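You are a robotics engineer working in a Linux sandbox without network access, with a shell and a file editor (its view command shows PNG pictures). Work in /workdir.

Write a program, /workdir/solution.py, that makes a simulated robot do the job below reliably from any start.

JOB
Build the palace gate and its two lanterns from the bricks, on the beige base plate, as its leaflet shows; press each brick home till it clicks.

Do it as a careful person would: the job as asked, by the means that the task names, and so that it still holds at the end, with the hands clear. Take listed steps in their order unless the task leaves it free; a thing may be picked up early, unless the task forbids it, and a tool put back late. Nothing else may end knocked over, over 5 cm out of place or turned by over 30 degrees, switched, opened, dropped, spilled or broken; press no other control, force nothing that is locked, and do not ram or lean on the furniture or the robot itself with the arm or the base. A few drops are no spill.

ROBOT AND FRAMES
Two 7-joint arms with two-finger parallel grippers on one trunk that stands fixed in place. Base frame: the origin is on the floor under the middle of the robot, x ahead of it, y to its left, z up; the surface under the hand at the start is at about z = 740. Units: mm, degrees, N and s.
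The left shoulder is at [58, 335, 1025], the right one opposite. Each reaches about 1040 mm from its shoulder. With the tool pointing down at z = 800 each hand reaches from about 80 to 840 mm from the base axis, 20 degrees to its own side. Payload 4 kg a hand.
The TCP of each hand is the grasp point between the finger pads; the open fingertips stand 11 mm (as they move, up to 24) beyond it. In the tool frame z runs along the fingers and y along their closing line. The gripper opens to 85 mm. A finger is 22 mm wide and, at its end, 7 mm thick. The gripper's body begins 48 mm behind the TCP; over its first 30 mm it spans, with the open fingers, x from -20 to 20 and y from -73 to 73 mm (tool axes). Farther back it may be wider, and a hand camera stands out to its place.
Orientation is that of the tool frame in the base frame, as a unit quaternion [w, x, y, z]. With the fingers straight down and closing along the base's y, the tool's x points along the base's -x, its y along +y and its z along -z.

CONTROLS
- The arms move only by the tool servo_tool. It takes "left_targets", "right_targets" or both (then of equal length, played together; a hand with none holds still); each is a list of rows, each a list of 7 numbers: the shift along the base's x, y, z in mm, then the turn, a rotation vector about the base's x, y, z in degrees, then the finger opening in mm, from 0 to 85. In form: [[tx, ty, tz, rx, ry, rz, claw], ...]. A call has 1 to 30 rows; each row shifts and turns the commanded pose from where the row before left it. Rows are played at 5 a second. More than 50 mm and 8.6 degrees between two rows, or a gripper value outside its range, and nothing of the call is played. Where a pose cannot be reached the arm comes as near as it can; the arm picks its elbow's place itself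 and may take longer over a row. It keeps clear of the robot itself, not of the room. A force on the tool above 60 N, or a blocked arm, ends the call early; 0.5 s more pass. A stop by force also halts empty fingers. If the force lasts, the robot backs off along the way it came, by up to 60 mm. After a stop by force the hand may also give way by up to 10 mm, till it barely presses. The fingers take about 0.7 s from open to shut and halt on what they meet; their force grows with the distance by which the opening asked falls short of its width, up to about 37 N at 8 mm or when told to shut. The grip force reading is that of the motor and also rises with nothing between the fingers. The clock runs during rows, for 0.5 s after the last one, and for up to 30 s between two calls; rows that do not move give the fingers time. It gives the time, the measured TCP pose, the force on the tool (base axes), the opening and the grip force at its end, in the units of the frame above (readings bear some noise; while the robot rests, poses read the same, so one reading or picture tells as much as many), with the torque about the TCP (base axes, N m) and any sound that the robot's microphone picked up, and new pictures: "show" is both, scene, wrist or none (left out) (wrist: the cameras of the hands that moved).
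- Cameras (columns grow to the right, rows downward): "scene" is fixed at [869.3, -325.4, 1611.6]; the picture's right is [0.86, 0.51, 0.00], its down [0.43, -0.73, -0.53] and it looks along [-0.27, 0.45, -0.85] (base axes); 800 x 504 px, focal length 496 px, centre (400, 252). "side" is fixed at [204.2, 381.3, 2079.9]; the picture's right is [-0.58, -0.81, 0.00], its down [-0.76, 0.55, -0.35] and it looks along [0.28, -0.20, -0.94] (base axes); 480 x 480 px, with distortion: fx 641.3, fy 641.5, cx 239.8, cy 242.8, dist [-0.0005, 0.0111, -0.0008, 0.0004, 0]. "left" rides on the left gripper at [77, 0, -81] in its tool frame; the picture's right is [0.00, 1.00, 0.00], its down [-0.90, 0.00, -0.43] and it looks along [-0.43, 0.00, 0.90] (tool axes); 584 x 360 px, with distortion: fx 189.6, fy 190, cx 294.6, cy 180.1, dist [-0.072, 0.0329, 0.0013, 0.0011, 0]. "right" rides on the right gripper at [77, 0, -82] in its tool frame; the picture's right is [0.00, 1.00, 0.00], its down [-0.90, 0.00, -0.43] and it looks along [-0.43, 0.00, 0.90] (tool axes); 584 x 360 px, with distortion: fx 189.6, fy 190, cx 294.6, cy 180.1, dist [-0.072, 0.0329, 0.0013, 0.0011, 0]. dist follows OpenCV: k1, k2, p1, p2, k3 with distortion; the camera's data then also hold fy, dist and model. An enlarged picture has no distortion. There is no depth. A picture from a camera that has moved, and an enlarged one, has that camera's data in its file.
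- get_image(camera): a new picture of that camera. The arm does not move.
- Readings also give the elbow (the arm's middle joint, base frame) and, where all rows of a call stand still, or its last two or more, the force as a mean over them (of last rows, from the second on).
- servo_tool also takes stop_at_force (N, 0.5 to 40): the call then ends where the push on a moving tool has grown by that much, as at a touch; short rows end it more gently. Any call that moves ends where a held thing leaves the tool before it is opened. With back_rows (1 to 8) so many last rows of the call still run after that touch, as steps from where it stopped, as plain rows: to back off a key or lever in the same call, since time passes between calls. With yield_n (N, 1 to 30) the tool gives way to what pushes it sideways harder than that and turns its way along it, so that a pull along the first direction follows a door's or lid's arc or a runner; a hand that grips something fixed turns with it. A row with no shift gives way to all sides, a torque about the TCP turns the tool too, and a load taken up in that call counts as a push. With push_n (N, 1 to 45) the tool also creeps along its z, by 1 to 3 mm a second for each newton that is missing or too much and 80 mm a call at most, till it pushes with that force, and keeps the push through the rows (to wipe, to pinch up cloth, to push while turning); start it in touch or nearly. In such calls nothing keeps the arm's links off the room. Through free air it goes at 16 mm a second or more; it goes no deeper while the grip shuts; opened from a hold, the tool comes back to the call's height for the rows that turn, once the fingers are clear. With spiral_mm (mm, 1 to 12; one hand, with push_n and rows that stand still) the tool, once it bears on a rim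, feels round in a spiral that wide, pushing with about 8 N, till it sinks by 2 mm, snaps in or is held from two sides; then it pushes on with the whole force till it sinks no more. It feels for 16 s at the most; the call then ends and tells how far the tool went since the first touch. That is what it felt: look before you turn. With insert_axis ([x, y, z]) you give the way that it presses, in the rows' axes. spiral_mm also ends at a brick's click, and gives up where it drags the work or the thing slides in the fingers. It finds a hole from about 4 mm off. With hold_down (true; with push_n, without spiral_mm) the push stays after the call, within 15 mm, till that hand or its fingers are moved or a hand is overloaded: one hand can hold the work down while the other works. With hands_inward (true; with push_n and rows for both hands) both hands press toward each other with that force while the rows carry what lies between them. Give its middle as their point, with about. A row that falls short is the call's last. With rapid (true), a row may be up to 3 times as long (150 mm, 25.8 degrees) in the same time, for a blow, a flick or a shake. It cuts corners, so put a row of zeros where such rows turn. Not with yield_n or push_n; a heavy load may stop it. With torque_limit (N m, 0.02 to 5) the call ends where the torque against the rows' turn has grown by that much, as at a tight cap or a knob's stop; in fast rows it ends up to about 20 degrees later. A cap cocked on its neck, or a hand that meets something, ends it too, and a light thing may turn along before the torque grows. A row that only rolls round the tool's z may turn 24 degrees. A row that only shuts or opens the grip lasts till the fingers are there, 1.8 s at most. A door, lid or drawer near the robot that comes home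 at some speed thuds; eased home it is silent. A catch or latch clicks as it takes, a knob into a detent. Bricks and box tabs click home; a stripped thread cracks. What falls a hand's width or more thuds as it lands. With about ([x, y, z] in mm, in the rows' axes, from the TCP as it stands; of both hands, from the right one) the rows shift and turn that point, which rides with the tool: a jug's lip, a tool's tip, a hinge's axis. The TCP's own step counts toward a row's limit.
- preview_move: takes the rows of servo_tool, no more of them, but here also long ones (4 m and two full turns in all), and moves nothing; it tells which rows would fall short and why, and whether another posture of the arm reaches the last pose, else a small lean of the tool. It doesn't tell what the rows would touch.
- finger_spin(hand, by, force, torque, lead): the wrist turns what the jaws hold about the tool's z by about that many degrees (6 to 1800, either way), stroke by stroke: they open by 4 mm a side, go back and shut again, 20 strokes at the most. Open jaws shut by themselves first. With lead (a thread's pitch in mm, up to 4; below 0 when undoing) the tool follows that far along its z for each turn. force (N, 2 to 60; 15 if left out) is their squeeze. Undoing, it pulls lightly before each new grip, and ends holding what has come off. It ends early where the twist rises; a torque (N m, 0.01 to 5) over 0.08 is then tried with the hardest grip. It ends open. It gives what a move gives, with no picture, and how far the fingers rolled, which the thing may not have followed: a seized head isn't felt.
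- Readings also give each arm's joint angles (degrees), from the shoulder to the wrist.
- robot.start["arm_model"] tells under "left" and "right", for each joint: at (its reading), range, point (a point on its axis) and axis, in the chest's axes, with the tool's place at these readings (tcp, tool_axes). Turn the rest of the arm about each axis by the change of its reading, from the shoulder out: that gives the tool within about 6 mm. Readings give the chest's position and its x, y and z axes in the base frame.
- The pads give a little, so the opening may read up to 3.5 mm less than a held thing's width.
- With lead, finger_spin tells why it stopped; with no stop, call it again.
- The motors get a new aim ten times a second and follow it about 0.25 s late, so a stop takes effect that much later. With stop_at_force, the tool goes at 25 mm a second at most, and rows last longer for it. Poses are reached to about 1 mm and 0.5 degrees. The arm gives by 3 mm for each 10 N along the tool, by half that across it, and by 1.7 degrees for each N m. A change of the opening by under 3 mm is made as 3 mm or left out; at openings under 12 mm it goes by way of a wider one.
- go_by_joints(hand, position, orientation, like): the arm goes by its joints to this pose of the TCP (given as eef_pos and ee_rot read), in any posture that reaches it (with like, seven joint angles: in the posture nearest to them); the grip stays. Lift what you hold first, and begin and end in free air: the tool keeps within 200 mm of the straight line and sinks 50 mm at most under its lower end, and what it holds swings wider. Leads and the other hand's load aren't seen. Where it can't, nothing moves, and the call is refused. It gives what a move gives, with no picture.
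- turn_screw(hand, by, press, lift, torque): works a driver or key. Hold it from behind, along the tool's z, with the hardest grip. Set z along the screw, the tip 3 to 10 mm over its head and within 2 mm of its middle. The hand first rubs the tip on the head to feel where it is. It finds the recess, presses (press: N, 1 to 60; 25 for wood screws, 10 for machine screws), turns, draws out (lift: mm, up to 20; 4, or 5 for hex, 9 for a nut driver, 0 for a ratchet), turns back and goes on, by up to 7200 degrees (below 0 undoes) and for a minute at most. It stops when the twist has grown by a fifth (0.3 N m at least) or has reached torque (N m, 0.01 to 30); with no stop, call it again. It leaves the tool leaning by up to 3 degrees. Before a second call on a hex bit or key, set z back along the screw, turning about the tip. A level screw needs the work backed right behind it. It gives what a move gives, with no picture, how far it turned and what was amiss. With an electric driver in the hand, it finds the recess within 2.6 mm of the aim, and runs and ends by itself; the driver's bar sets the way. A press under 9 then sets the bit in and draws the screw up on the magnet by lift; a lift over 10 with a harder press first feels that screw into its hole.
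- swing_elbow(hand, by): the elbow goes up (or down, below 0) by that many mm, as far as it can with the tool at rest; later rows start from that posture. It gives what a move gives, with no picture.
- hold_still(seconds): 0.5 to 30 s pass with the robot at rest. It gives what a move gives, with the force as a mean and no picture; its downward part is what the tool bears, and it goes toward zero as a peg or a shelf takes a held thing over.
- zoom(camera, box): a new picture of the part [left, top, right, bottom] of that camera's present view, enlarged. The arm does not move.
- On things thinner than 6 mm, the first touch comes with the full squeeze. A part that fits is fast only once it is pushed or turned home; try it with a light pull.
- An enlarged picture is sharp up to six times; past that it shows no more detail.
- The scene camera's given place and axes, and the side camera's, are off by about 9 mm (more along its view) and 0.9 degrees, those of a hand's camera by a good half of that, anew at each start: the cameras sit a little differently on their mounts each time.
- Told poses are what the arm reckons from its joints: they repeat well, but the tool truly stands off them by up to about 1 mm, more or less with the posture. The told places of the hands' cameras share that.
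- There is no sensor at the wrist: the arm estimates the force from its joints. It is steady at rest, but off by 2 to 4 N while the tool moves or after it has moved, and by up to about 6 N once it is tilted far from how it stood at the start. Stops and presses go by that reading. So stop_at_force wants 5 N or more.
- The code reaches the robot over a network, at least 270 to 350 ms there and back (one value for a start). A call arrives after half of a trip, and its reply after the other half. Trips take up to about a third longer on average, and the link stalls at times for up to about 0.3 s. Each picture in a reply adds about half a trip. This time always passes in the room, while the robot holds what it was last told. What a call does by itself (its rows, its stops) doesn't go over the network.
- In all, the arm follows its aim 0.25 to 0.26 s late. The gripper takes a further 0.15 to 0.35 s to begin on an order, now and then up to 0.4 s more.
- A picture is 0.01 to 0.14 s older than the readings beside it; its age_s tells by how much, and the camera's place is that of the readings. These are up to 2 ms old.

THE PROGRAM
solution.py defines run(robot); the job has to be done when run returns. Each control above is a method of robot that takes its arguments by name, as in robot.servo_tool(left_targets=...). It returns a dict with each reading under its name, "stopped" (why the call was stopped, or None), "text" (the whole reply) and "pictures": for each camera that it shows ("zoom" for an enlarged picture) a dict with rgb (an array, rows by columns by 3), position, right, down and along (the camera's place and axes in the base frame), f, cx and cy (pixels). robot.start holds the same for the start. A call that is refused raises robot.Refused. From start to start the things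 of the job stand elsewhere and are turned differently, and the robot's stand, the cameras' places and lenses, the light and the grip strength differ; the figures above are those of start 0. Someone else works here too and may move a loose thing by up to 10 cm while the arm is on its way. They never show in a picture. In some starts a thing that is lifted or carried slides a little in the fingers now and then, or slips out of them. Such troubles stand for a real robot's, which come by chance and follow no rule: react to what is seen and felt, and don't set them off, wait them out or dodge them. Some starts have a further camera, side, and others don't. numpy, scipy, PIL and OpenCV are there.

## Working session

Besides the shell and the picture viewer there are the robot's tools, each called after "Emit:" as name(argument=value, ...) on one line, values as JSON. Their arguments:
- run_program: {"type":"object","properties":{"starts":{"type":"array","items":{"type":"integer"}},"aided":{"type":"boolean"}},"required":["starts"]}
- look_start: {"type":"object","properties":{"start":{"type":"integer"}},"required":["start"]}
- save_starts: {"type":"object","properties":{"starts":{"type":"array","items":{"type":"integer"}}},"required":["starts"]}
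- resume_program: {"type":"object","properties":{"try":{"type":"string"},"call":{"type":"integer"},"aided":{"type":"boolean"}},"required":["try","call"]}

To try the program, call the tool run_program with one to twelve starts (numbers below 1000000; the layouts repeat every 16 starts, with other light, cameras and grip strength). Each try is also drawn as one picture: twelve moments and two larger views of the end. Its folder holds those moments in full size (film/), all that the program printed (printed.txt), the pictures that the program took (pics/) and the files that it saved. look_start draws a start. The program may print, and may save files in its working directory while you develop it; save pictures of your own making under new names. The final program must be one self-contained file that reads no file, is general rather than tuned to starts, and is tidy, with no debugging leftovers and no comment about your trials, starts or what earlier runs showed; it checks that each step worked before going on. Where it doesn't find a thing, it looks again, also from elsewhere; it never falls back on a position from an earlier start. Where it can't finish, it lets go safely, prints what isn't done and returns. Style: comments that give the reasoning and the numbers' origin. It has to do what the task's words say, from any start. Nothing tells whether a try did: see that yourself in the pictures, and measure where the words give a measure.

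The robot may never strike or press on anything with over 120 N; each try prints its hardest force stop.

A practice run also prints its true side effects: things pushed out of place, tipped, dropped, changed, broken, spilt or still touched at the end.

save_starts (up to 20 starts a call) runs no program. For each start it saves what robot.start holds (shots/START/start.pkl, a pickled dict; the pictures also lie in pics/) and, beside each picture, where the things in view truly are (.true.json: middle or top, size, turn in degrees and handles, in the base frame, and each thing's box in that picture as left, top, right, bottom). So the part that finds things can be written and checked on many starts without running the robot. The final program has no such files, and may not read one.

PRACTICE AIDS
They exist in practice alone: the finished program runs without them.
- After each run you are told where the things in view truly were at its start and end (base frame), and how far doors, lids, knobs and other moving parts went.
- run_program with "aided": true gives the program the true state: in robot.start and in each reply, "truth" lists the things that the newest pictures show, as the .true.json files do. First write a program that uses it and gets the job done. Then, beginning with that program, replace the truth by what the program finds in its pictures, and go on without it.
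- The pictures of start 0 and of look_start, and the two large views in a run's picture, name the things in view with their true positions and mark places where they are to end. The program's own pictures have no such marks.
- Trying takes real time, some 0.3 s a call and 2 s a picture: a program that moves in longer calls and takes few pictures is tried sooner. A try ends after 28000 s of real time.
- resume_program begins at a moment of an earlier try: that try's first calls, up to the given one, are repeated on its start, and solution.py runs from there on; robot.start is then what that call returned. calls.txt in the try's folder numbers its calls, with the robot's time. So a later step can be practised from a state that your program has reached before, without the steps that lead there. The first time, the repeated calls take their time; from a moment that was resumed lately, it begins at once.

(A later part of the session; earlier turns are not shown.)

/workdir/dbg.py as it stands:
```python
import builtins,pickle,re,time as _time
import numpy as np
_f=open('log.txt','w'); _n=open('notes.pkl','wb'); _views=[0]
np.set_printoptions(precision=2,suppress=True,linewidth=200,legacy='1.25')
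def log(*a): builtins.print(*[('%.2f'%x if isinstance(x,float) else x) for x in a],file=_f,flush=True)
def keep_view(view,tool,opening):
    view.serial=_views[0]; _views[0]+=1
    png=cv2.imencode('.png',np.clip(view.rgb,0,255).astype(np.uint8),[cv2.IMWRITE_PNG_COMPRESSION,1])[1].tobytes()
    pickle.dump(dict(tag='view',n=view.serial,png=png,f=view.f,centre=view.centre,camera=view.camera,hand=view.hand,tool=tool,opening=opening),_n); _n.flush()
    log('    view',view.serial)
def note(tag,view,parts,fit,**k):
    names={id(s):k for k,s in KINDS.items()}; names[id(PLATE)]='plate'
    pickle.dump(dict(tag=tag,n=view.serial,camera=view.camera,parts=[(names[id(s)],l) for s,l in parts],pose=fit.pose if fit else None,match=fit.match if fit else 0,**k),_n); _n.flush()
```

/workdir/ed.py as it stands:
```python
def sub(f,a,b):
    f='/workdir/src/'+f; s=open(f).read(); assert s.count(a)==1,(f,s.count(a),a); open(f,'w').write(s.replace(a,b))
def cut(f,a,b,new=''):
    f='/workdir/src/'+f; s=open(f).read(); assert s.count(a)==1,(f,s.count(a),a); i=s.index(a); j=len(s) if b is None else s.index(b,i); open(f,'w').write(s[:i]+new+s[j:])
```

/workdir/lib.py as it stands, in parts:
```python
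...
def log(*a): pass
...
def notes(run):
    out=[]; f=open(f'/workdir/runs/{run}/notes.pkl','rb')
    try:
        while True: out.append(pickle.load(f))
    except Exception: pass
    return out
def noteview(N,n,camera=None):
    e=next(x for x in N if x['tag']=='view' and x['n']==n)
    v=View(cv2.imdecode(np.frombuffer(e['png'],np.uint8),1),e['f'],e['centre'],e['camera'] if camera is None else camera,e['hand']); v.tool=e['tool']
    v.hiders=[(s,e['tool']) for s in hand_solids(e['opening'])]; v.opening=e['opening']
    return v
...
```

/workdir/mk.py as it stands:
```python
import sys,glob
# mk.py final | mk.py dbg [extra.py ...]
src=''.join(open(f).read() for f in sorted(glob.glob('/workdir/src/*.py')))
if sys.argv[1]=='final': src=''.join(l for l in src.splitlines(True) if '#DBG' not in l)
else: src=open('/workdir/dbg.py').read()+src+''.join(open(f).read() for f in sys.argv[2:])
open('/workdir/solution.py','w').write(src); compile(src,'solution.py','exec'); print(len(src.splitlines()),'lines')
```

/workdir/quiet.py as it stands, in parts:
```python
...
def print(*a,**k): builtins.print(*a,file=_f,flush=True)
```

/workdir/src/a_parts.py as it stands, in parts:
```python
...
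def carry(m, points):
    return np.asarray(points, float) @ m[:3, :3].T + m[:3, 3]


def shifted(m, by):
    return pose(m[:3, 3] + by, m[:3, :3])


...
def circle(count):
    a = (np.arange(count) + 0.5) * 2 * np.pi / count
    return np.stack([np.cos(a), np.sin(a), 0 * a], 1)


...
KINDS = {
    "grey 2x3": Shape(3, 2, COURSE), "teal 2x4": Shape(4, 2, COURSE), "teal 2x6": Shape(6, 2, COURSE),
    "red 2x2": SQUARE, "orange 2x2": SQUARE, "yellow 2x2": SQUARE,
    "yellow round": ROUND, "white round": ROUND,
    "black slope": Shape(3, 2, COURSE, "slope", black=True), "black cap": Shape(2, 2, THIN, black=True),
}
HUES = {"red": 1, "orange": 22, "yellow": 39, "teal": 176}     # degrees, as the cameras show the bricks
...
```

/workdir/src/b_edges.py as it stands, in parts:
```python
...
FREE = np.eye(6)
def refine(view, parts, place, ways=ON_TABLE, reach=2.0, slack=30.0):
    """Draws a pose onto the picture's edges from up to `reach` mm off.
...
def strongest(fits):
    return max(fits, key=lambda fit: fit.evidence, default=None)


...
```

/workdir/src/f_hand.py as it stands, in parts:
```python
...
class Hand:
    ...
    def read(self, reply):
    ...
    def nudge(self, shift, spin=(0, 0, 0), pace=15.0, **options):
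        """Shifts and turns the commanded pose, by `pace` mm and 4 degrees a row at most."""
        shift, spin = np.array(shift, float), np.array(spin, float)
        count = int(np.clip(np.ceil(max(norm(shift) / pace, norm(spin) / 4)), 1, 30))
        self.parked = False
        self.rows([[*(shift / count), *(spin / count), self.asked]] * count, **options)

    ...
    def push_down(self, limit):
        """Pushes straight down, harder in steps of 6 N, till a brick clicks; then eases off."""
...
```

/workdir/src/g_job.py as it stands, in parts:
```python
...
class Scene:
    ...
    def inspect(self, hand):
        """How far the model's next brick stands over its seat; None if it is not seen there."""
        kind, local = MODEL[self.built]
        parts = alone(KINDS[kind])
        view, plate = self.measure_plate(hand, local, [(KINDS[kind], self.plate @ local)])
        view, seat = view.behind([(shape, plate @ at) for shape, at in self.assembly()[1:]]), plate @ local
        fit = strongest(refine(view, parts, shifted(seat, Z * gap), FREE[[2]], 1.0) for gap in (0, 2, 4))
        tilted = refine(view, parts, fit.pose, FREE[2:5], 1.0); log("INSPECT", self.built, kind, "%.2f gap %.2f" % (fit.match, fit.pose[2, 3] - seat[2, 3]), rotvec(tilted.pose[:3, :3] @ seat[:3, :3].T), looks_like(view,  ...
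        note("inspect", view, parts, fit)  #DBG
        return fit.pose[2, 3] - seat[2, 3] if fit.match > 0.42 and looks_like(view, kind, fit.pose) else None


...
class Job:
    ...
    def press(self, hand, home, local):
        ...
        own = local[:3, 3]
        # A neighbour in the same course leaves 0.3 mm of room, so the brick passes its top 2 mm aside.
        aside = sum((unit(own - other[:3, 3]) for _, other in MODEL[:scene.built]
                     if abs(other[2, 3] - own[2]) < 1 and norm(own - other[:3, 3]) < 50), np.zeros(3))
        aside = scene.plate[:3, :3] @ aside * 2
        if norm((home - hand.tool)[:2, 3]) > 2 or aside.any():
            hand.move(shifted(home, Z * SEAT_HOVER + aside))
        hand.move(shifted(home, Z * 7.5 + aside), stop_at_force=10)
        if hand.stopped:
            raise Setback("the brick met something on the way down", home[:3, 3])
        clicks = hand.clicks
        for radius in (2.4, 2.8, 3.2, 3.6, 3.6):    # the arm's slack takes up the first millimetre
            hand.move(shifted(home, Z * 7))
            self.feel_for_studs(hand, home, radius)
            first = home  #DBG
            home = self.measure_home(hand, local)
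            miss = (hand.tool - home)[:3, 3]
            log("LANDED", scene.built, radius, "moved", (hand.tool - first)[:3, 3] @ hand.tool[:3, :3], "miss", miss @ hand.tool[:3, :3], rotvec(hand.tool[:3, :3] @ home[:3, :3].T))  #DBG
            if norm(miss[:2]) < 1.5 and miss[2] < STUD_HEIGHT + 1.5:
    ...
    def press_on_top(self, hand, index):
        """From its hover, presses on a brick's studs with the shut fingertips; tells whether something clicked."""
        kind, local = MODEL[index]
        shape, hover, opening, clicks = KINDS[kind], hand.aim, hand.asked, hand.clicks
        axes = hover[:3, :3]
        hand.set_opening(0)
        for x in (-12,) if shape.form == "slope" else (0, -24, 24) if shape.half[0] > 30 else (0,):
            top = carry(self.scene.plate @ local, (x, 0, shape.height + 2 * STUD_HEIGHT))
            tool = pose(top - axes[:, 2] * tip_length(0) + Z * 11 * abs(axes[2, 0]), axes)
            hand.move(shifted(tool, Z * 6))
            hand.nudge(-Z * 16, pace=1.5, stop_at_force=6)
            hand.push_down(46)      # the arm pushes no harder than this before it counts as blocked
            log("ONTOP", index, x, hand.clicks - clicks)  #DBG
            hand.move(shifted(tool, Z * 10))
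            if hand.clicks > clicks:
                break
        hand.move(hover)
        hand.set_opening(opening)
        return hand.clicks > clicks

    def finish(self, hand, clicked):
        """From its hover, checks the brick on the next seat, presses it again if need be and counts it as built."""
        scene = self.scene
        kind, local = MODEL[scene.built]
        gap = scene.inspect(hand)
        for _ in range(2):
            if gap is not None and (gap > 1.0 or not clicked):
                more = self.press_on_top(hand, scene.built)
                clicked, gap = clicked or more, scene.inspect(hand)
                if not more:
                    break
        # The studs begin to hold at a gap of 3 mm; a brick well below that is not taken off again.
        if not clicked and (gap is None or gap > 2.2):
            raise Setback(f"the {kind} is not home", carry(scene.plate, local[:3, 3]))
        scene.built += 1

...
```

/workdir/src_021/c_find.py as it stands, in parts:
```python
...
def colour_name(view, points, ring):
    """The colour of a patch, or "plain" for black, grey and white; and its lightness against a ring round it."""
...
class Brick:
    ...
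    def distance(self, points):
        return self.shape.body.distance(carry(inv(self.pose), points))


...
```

View /workdir/v/t.png

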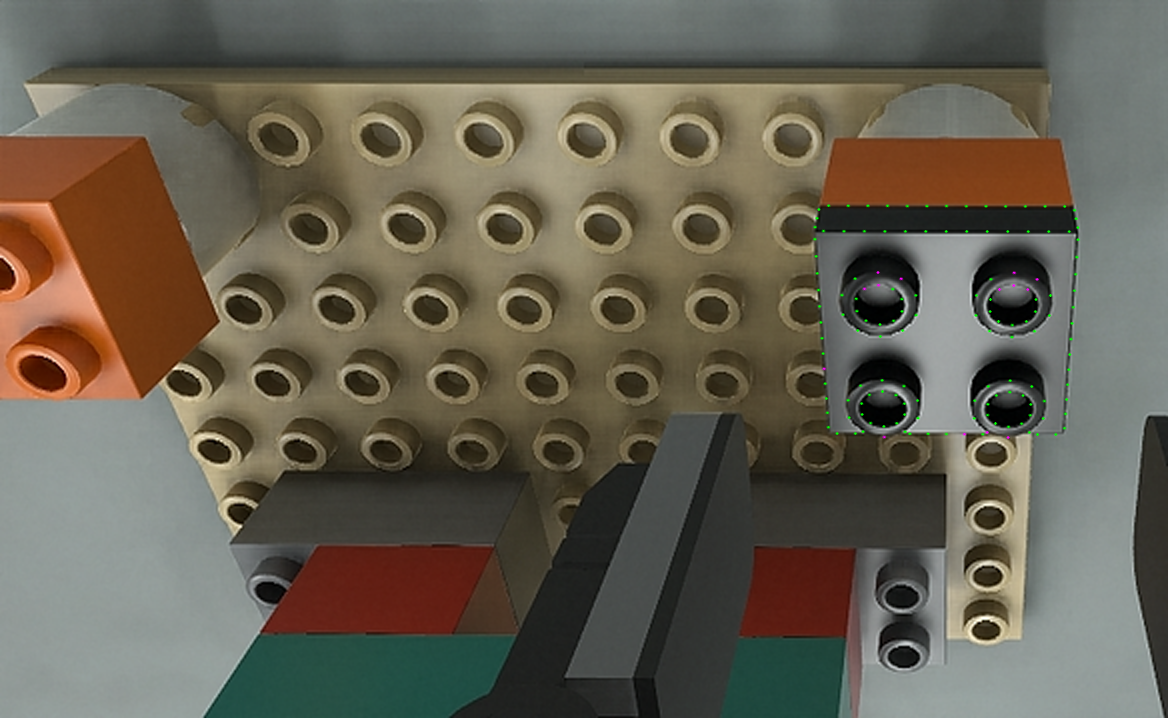

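```bash
cd /workdir && grep -n "looks_like\|colour_name" src/*.py | grep -v DBG; sed -n 96,200p src/c_find.py; cat > /tmp/li.py <<'EOF'
from lib import *
import sys,collections
D=collections.defaultdict(list)
for run in sys.argv[1:]:
    N=notes(run)
    for e in N:
        if e['tag'] in('sight','inspect') and e['pose'] is not None and e['match']>0.5:
            kind=e['parts'][0][0]
            if kind.split()[0] in HUES: continue
            view=noteview(N,e['n'],e['camera']); place=e['pose']; shape=KINDS[kind]
            low, high = shape.body.corners.min(0) + 2, shape.body.corners.max(0) - 2
            points = np.mgrid[low[0]:high[0]:9j, low[1]:high[1]:7j, low[2]:high[2]:4j].reshape(3, -1).T
            ring = carry(place, shape.middle) + circle(40) * (shape.radius + 16)
            D[kind,e['tag']].append(colour_name(view, carry(place, points[shape.body.distance(points) < -1.5]), ring))
for k,v in D.items():
    L=np.sort([x[1] for x in v]); print(k,len(v),collections.Counter(x[0] for x in v),L[:3],np.median(L),L[-4:])
EOF
./py /tmp/li.py $(cd runs; ls -d 021_* 020_*)
```

```text
src/c_find.py:53:def colour_name(view, points, ring):
src/c_find.py:74:def looks_like(view, kind, place):
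src/c_find.py:80:    name, light = colour_name(view, carry(place, points[shape.body.distance(points) < -1.5]), ring)
src/c_find.py:129:    colour, _ = colour_name(view, spot + disc(12), spot + circle(24) * 45)
src/c_find.py:142:        if fit and fit.evidence > evidence and fit.match > 0.45 and looks_like(view, kind, fit.pose):
src/c_find.py:191:                and looks_like(view, kind, fit.pose))
src/c_find.py:201:    spots = [spot for spot in spots if colour_name(view, spot + disc(12), spot + circle(24) * 45)[0] in names]
src/g_job.py:220:        near = max((fit for fit in fits if fit.match > 0.5 and looks_like(view, kind, fit.pose)), default=None,
src/g_job.py:238:        if not fit or fit.match < 0.45 or not looks_like(view, brick.kind, fit.pose):
src/g_job.py:266:        return fit.pose[2, 3] - seat[2, 3] if fit.match > 0.42 and looks_like(view, kind, fit.pose) else None
        other = refine(view, parts, other.pose, ways, 1.0)
        if other.evidence < fit.evidence + 12:      # with both its ends out of sight, any row is as good
            break
        fit = other
    return fit


class Brick:
    """A loose brick."""

    def __init__(self, kind, place, quality=1.0):
        self.kind, self.shape, self.pose, self.quality = kind, KINDS[kind], place, quality

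    @property
    def middle(self):
        return carry(self.pose, self.shape.middle)

    @property
    def up(self):
        """Its own direction that points upward."""
        return self.pose[2, :3]

    @property
    def standing(self):
        """Whether it is upright on the table."""
        return self.up[2] > 0.9999 and abs(self.pose[2, 3] - TABLE) < 0.1

    def distance(self, points):
        return self.shape.body.distance(carry(inv(self.pose), points))


def identify(view, spot):
    """The upright brick at a spot, if any."""
    colour, _ = colour_name(view, spot + disc(12), spot + circle(24) * 45)
    best, evidence = None, -np.inf
    for kind, shape in KINDS.items():
        own = kind.split()[0]
        if colour != (own if own in HUES else "plain"):
            continue
        # Steps of yaw that move a corner by 4 mm. A spot lies over the studs rather than the middle.
        angles = np.arange(0, shape.symmetry, np.degrees(4 / shape.radius))
        pivot = shape.studs.mean(0) * (0.5, 0, 0)
        guesses = spun(flat(spot[0] - pivot[0], spot[1], TABLE, 0), angles, pivot)
        fit = locate(view, alone(shape), guesses, 0.7 * shape.half[0] + 7, keep=2)
        if fit and len(shape.studs) > 4:
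            fit = best_row(view, alone(shape), fit)
        if fit and fit.evidence > evidence and fit.match > 0.45 and looks_like(view, kind, fit.pose):
            best, evidence = Brick(kind, fit.pose, fit.match * fit.share), fit.evidence
    return best


def find_bricks(view, wanted):
    """The upright bricks in a picture; `wanted` tells which spots are worth a search."""
    found = []
    for spot in busy_spots(view):
        if wanted(spot) and all(b.distance([*spot[:2], TABLE + 3]) > 4 for b in found):
            found += filter(None, [identify(view, spot)])
    return [b for b in found if b.quality > 0.4]


def tilts(shape):
    """Directions of a shape that may point up when it leans on something, about 12 degrees apart."""
    return [turn(Z, azimuth) @ turn(Y, polar) @ Z for polar in range(12, 180, 12) for azimuth in np.linspace(
        0, shape.symmetry, int(np.ceil(shape.symmetry / 12 * np.sin(np.radians(polar)))), endpoint=False)]


def supports(view, spot, known):
    """Where the ray through a spot passes just over the table or a known part: (point, level) pairs."""
    found = []
    for shape, place in [(None, None), *known]:
        level = TABLE if shape is None else carry(place, shape.hull)[:, 2].max()
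        point = view.on_level(view.project(spot), level + COURSE * 0.7)
        near = shape is None or shape.bounds.distance(carry(inv(place), (*point[:2], level - 2))) < 12
        if near and all(abs(level - other) > 15 for _, other in found):
            found.append((point, level))
    return found


def fit_fallen(view, spot, kind, known, leaning):
    """The fit of a brick at a spot that lies on any face, on the table or on known parts, or else leans."""
    shape, fits = KINDS[kind], []
    parts, yaws = alone(shape), np.arange(0, 360, np.degrees(4 / shape.radius))
    ups = tilts(shape) if leaning else [
        up for up in shape.rests if up[2] or np.degrees(np.arctan2(up[1], up[0]) + 0.01) % 360 < shape.symmetry]
    turns = [turn(Z, yaw) @ rot for rot in map(righting, ups) for yaw in yaws]
    for point, level in supports(view, spot, known):
        guesses = [shape.lying(rot, point, level) for rot in turns]
        for guess in scan(view, parts, guesses, 0.7 * shape.half[0] + 9, 12 if leaning else 8):
            fit = refine(view, parts, guess, ON_TABLE, 2.5)
            fits.append(refine(view, parts, refine(view, parts, fit.pose, FREE).pose, FREE, 1.0))

    def possible(fit):
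        middle = carry(fit.pose, shape.middle)
        return (fit.match > 0.48 and fit.share > 0.5 and carry(fit.pose, shape.hull)[:, 2].min() > TABLE - 10
                and all(other.body.distance(carry(inv(place), middle)) > 1 for other, place in known)
                and looks_like(view, kind, fit.pose))

    return strongest(filter(possible, fits))


def find_fallen(view, spots, kind, known):
    """A brick of a kind, however it lies, at one of the spots (the likeliest first), or None."""
    colour = kind.split()[0]
    # The beige of the plate round a black, grey or white brick may pass for yellow.
    names = (colour,) if colour in HUES else ("plain", "yellow", None)
('grey 2x3', 'sight') 55 Counter({'plain': 55}) [0.63 0.65 0.66] 0.753731343283582 [0.83 0.83 0.83 0.86]
('grey 2x3', 'inspect') 48 Counter({'plain': 48}) [0.56 0.57 0.58] 0.709980288411661 [0.78 0.79 0.8  0.8 ]
('black slope', 'sight') 115 Counter({'plain': 115}) [0.08 0.08 0.22] 0.30708661417322836 [0.51 0.51 0.52 0.53]
('black slope', 'inspect') 93 Counter({'plain': 93}) [0.19 0.21 0.21] 0.2846153846153846 [0.51 0.52 0.52 0.59]
('white round', 'sight') 94 Counter({'plain': 55, 'yellow': 39}) [0.64 0.64 0.74] 1.1336587303839498 [1.32 1.33 1.35 1.64]
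('white round', 'inspect') 59 Counter({'plain': 40, 'yellow': 19}) [0.88 0.9  0.91] 1.1161971830985915 [1.46 1.5  1.55 1.55]
('black cap', 'sight') 42 Counter({'plain': 42}) [0.19 0.22 0.23] 0.3076470876402293 [0.5  0.55 0.55 0.56]
('black cap', 'inspect') 41 Counter({'plain': 41}) [0.18 0.2  0.21] 0.34545454545454546 [0.68 0.73 0.81 1.07]
```

```bash
cd /workdir && for r in runs/021_* ; do echo "$r: $(grep -h '^ONTOP' $r/log.txt | awk '{printf "%s@%s=%s ",$2,$3,$4}')"; done; for r in runs/020_* runs/018_*; do echo "$r: $(grep -h '^ONTOP' $r/log.txt | awk '{printf "%s@%s=%s ",$2,$3,$4}')"; done
```

```text
runs/021_start208: 
runs/021_start209: 13@0=1 
runs/021_start210: 11@-12=0 
runs/021_start211: 4@0=1 6@-12=1 11@-12=0 
runs/021_start212: 
runs/021_start213: 0@0=1 4@0=1 10@0=1 18@0=1 
runs/021_start214: 
runs/021_start215: 0@0=1 4@0=1 7@-12=1 10@0=1 12@-12=1 
runs/021_start216: 0@0=1 2@0=0 4@0=1 7@-12=1 10@0=1 
runs/021_start217: 10@0=1 
runs/021_start218: 8@0=1 12@-12=0 
runs/021_start219: 
runs/020_start0: 
runs/020_start1: 5@0=1 
runs/020_start11: 4@0=1 19@0=1 
runs/020_start12: 6@-12=0 11@-12=0 
runs/020_start15: 10@0=1 
runs/020_start2: 0@0=1 1@0=1 4@0=1 10@0=1 
runs/020_start3: 
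runs/020_start5: 10@0=1 
runs/020_start7: 4@0=1 9@0=1 
runs/020_start9: 4@0=1 10@0=1 
runs/018_start101: 
runs/018_start104: 
runs/018_start105: 
runs/018_start106: 1@0=1 4@0=1 5@0=1 6@-12=1 7@-12=1 10@0=1 
runs/018_start107: 1@0=1 4@0=1 10@0=1 
runs/018_start108: 4@0=1 18@0=1 19@0=1 
runs/018_start109: 6@-12=1 
runs/018_start110: 
runs/018_start111: 
runs/018_start96: 1@0=1 4@0=1 10@0=1 
runs/018_start98: 19@0=0 
runs/018_start99: 
```

```bash
cd /workdir && for a in "018_start98 19" "020_start12 6" "020_start12 11"; do set -- $a; grep -E "^(PUSHED|INSPECT|ONTOP) $2 " runs/$1/log.txt; tail -1 runs/$1/log.txt; done
./py - <<'EOF'
from ed import *
sub('g_job.py','''        fit = strongest(refine(view, parts, shifted(seat, Z * gap), FREE[[2]], 1.0) for gap in (0, 2, 4))
''','''        # The top of the gate is seen up to 1 mm aside of where the plate puts it; the gap is good to 1 mm too.
        fit = strongest(refine(view, parts, shifted(seat, Z * gap), FREE[:3], 1.5, (0.6, 0.6, 3)) for gap in (0, 2, 4))
''')
cut('g_job.py','''        for _ in range(2):
            if gap is not None and (gap > 1.0 or not clicked):''','''        # The studs begin to hold at a gap of 3 mm''','''        for _ in range(3):      # a joint that sticks just short of home may snap in only at a later press
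            if clicked and (gap is None or gap < 1.5):
                break
            clicked = self.press_on_top(hand, scene.built) or clicked
            gap = scene.inspect(hand)
''')
sub('g_job.py','''            hand.push_down(46)      # the arm pushes no harder than this before it counts as blocked
''','''            if hand.stopped:
                hand.push_down(46)      # the arm pushes no harder than this before it counts as blocked
''')
EOF
cat ed.py; grep -n "def finish" -A18 src/g_job.py
```

```text
PUSHED 19 black cap clicks 1 grip 34.80
INSPECT 19 black cap 0.55 gap 1.28 [-0.69  2.78 -0.01] True
ONTOP 19 0 0
INSPECT 19 black cap 0.59 gap 1.01 [-0.57  2.74 -0.  ] True
END 20 clicks [(13, 0), (7, 0)] plate moved [1.25 0.12 0.  ]
PUSHED 6 black slope clicks 1 grip 38.60
INSPECT 6 black slope 0.65 gap 1.11 [ 0.8   0.12 -0.  ] True
ONTOP 6 -12 0
INSPECT 6 black slope 0.64 gap 0.27 [-0.14  0.34  0.  ] True
END 12 clicks [(12, 0), (0, 0)] plate moved [4.61 2.18 0.  ]
PUSHED 11 black slope clicks 1 grip 39.10
INSPECT 11 black slope 0.51 gap 2.26 [-2.28  1.42 -0.  ] True
ONTOP 11 -12 0
INSPECT 11 black slope 0.54 gap 1.71 [-1.47  0.92 -0.  ] True
END 12 clicks [(12, 0), (0, 0)] plate moved [4.61 2.18 0.  ]
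def sub(f,a,b):
    f='/workdir/src/'+f; s=open(f).read(); assert s.count(a)==1,(f,s.count(a),a); open(f,'w').write(s.replace(a,b))
def cut(f,a,b,new=''):
    f='/workdir/src/'+f; s=open(f).read(); assert s.count(a)==1,(f,s.count(a),a); i=s.index(a); j=len(s) if b is None else s.index(b,i); open(f,'w').write(s[:i]+new+s[j:])
621:    def finish(self, hand, clicked):
622-        """From its hover, checks the brick on the next seat, presses it again if need be and counts it as built."""
623-        scene = self.scene
624-        kind, local = MODEL[scene.built]
625-        gap = scene.inspect(hand)
626-        for _ in range(3):      # a joint that sticks just short of home may snap in only at a later press
627-            if clicked and (gap is None or gap < 1.5):
628-                break
629-            clicked = self.press_on_top(hand, scene.built) or clicked
630-            gap = scene.inspect(hand)
631-        # The studs begin to hold at a gap of 3 mm; a brick well below that is not taken off again.
632-        if not clicked and (gap is None or gap > 2.2):
633-            raise Setback(f"the {kind} is not home", carry(scene.plate, local[:3, 3]))
634-        scene.built += 1
635-
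636-    def visit(self, index):
637-        """Brings an empty hand to the hover over a seat, and gives that hand."""
638-        scene = self.scene
639-        ways = self.planner.seatings(index)
```

```bash
cd /workdir && ./py - <<'EOF'
from ed import *
sub('g_job.py','hand.nudge(-Z * 16, pace=1.5, stop_at_force=6)','hand.nudge(-Z * 20, pace=1.5, stop_at_force=6)')
import glob,re
for f in sorted(glob.glob('runs/021_*/log.txt')):
    L=open(f).read().split('\n')
    for i,l in enumerate(L):
        if l.startswith('ONTOP'):
            j=i
            while not L[j].startswith('   P 12'): j-=1
            ps=[x.split()[1] for x in L[j:i] if x.startswith('   P ')]
            print(f[9:17],l,'stop' if 'stopped' in L[j-2] else 'NOSTOP',ps[-1],[x.split()[-1] for x in L[j:i] if x.startswith('   P ')][-1])
EOF
time ./py fake.py 0.1 4 2>&1 | tail -8
```

```text
start209 ONTOP 13 0 1 stop 40 0
start210 ONTOP 11 -12 0 stop 46 0
start211 ONTOP 4 0 1 stop 23 1
start211 ONTOP 6 -12 1 stop 12 1
start211 ONTOP 11 -12 0 stop 46 0
start213 ONTOP 0 0 1 stop 46 0
start213 ONTOP 4 0 1 stop 23 1
start213 ONTOP 10 0 1 stop 23 1
start213 ONTOP 18 0 1 stop 40 0
start215 ONTOP 0 0 1 stop 18 1
start215 ONTOP 4 0 1 stop 29 1
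start215 ONTOP 7 -12 1 stop 46 0
start215 ONTOP 10 0 1 stop 35 1
start215 ONTOP 12 -12 1 NOSTOP 12 1
start216 ONTOP 0 0 1 stop 12 1
start216 ONTOP 2 0 0 stop 46 0
start216 ONTOP 4 0 1 stop 29 1
start216 ONTOP 7 -12 1 stop 12 1
start216 ONTOP 10 0 1 stop 23 1
start217 ONTOP 10 0 1 stop 18 1
start218 ONTOP 8 0 1 stop 12 1
start218 ONTOP 12 -12 0 stop 46 0
4 cpu 24/5 sim 546 L5 R L <red2x2 [1.0, 0.0, 0.0] [552.0, -82.0]> [lz] [l32] L L5 L L5 L L R5 L L5 L R10 L R L L L10 R
real	0m24.878s
user	0m38.833s
sys	0m0.756s
```

```bash
cd /workdir && python3 mk.py dbg && rm -rf src_022 && cp -r src src_022; df -h /workdir | tail -1; du -sh runs
```

```text
2264 lines
/dev/vda        252G  8.4G   73G  11% /
6.4G	runs
```

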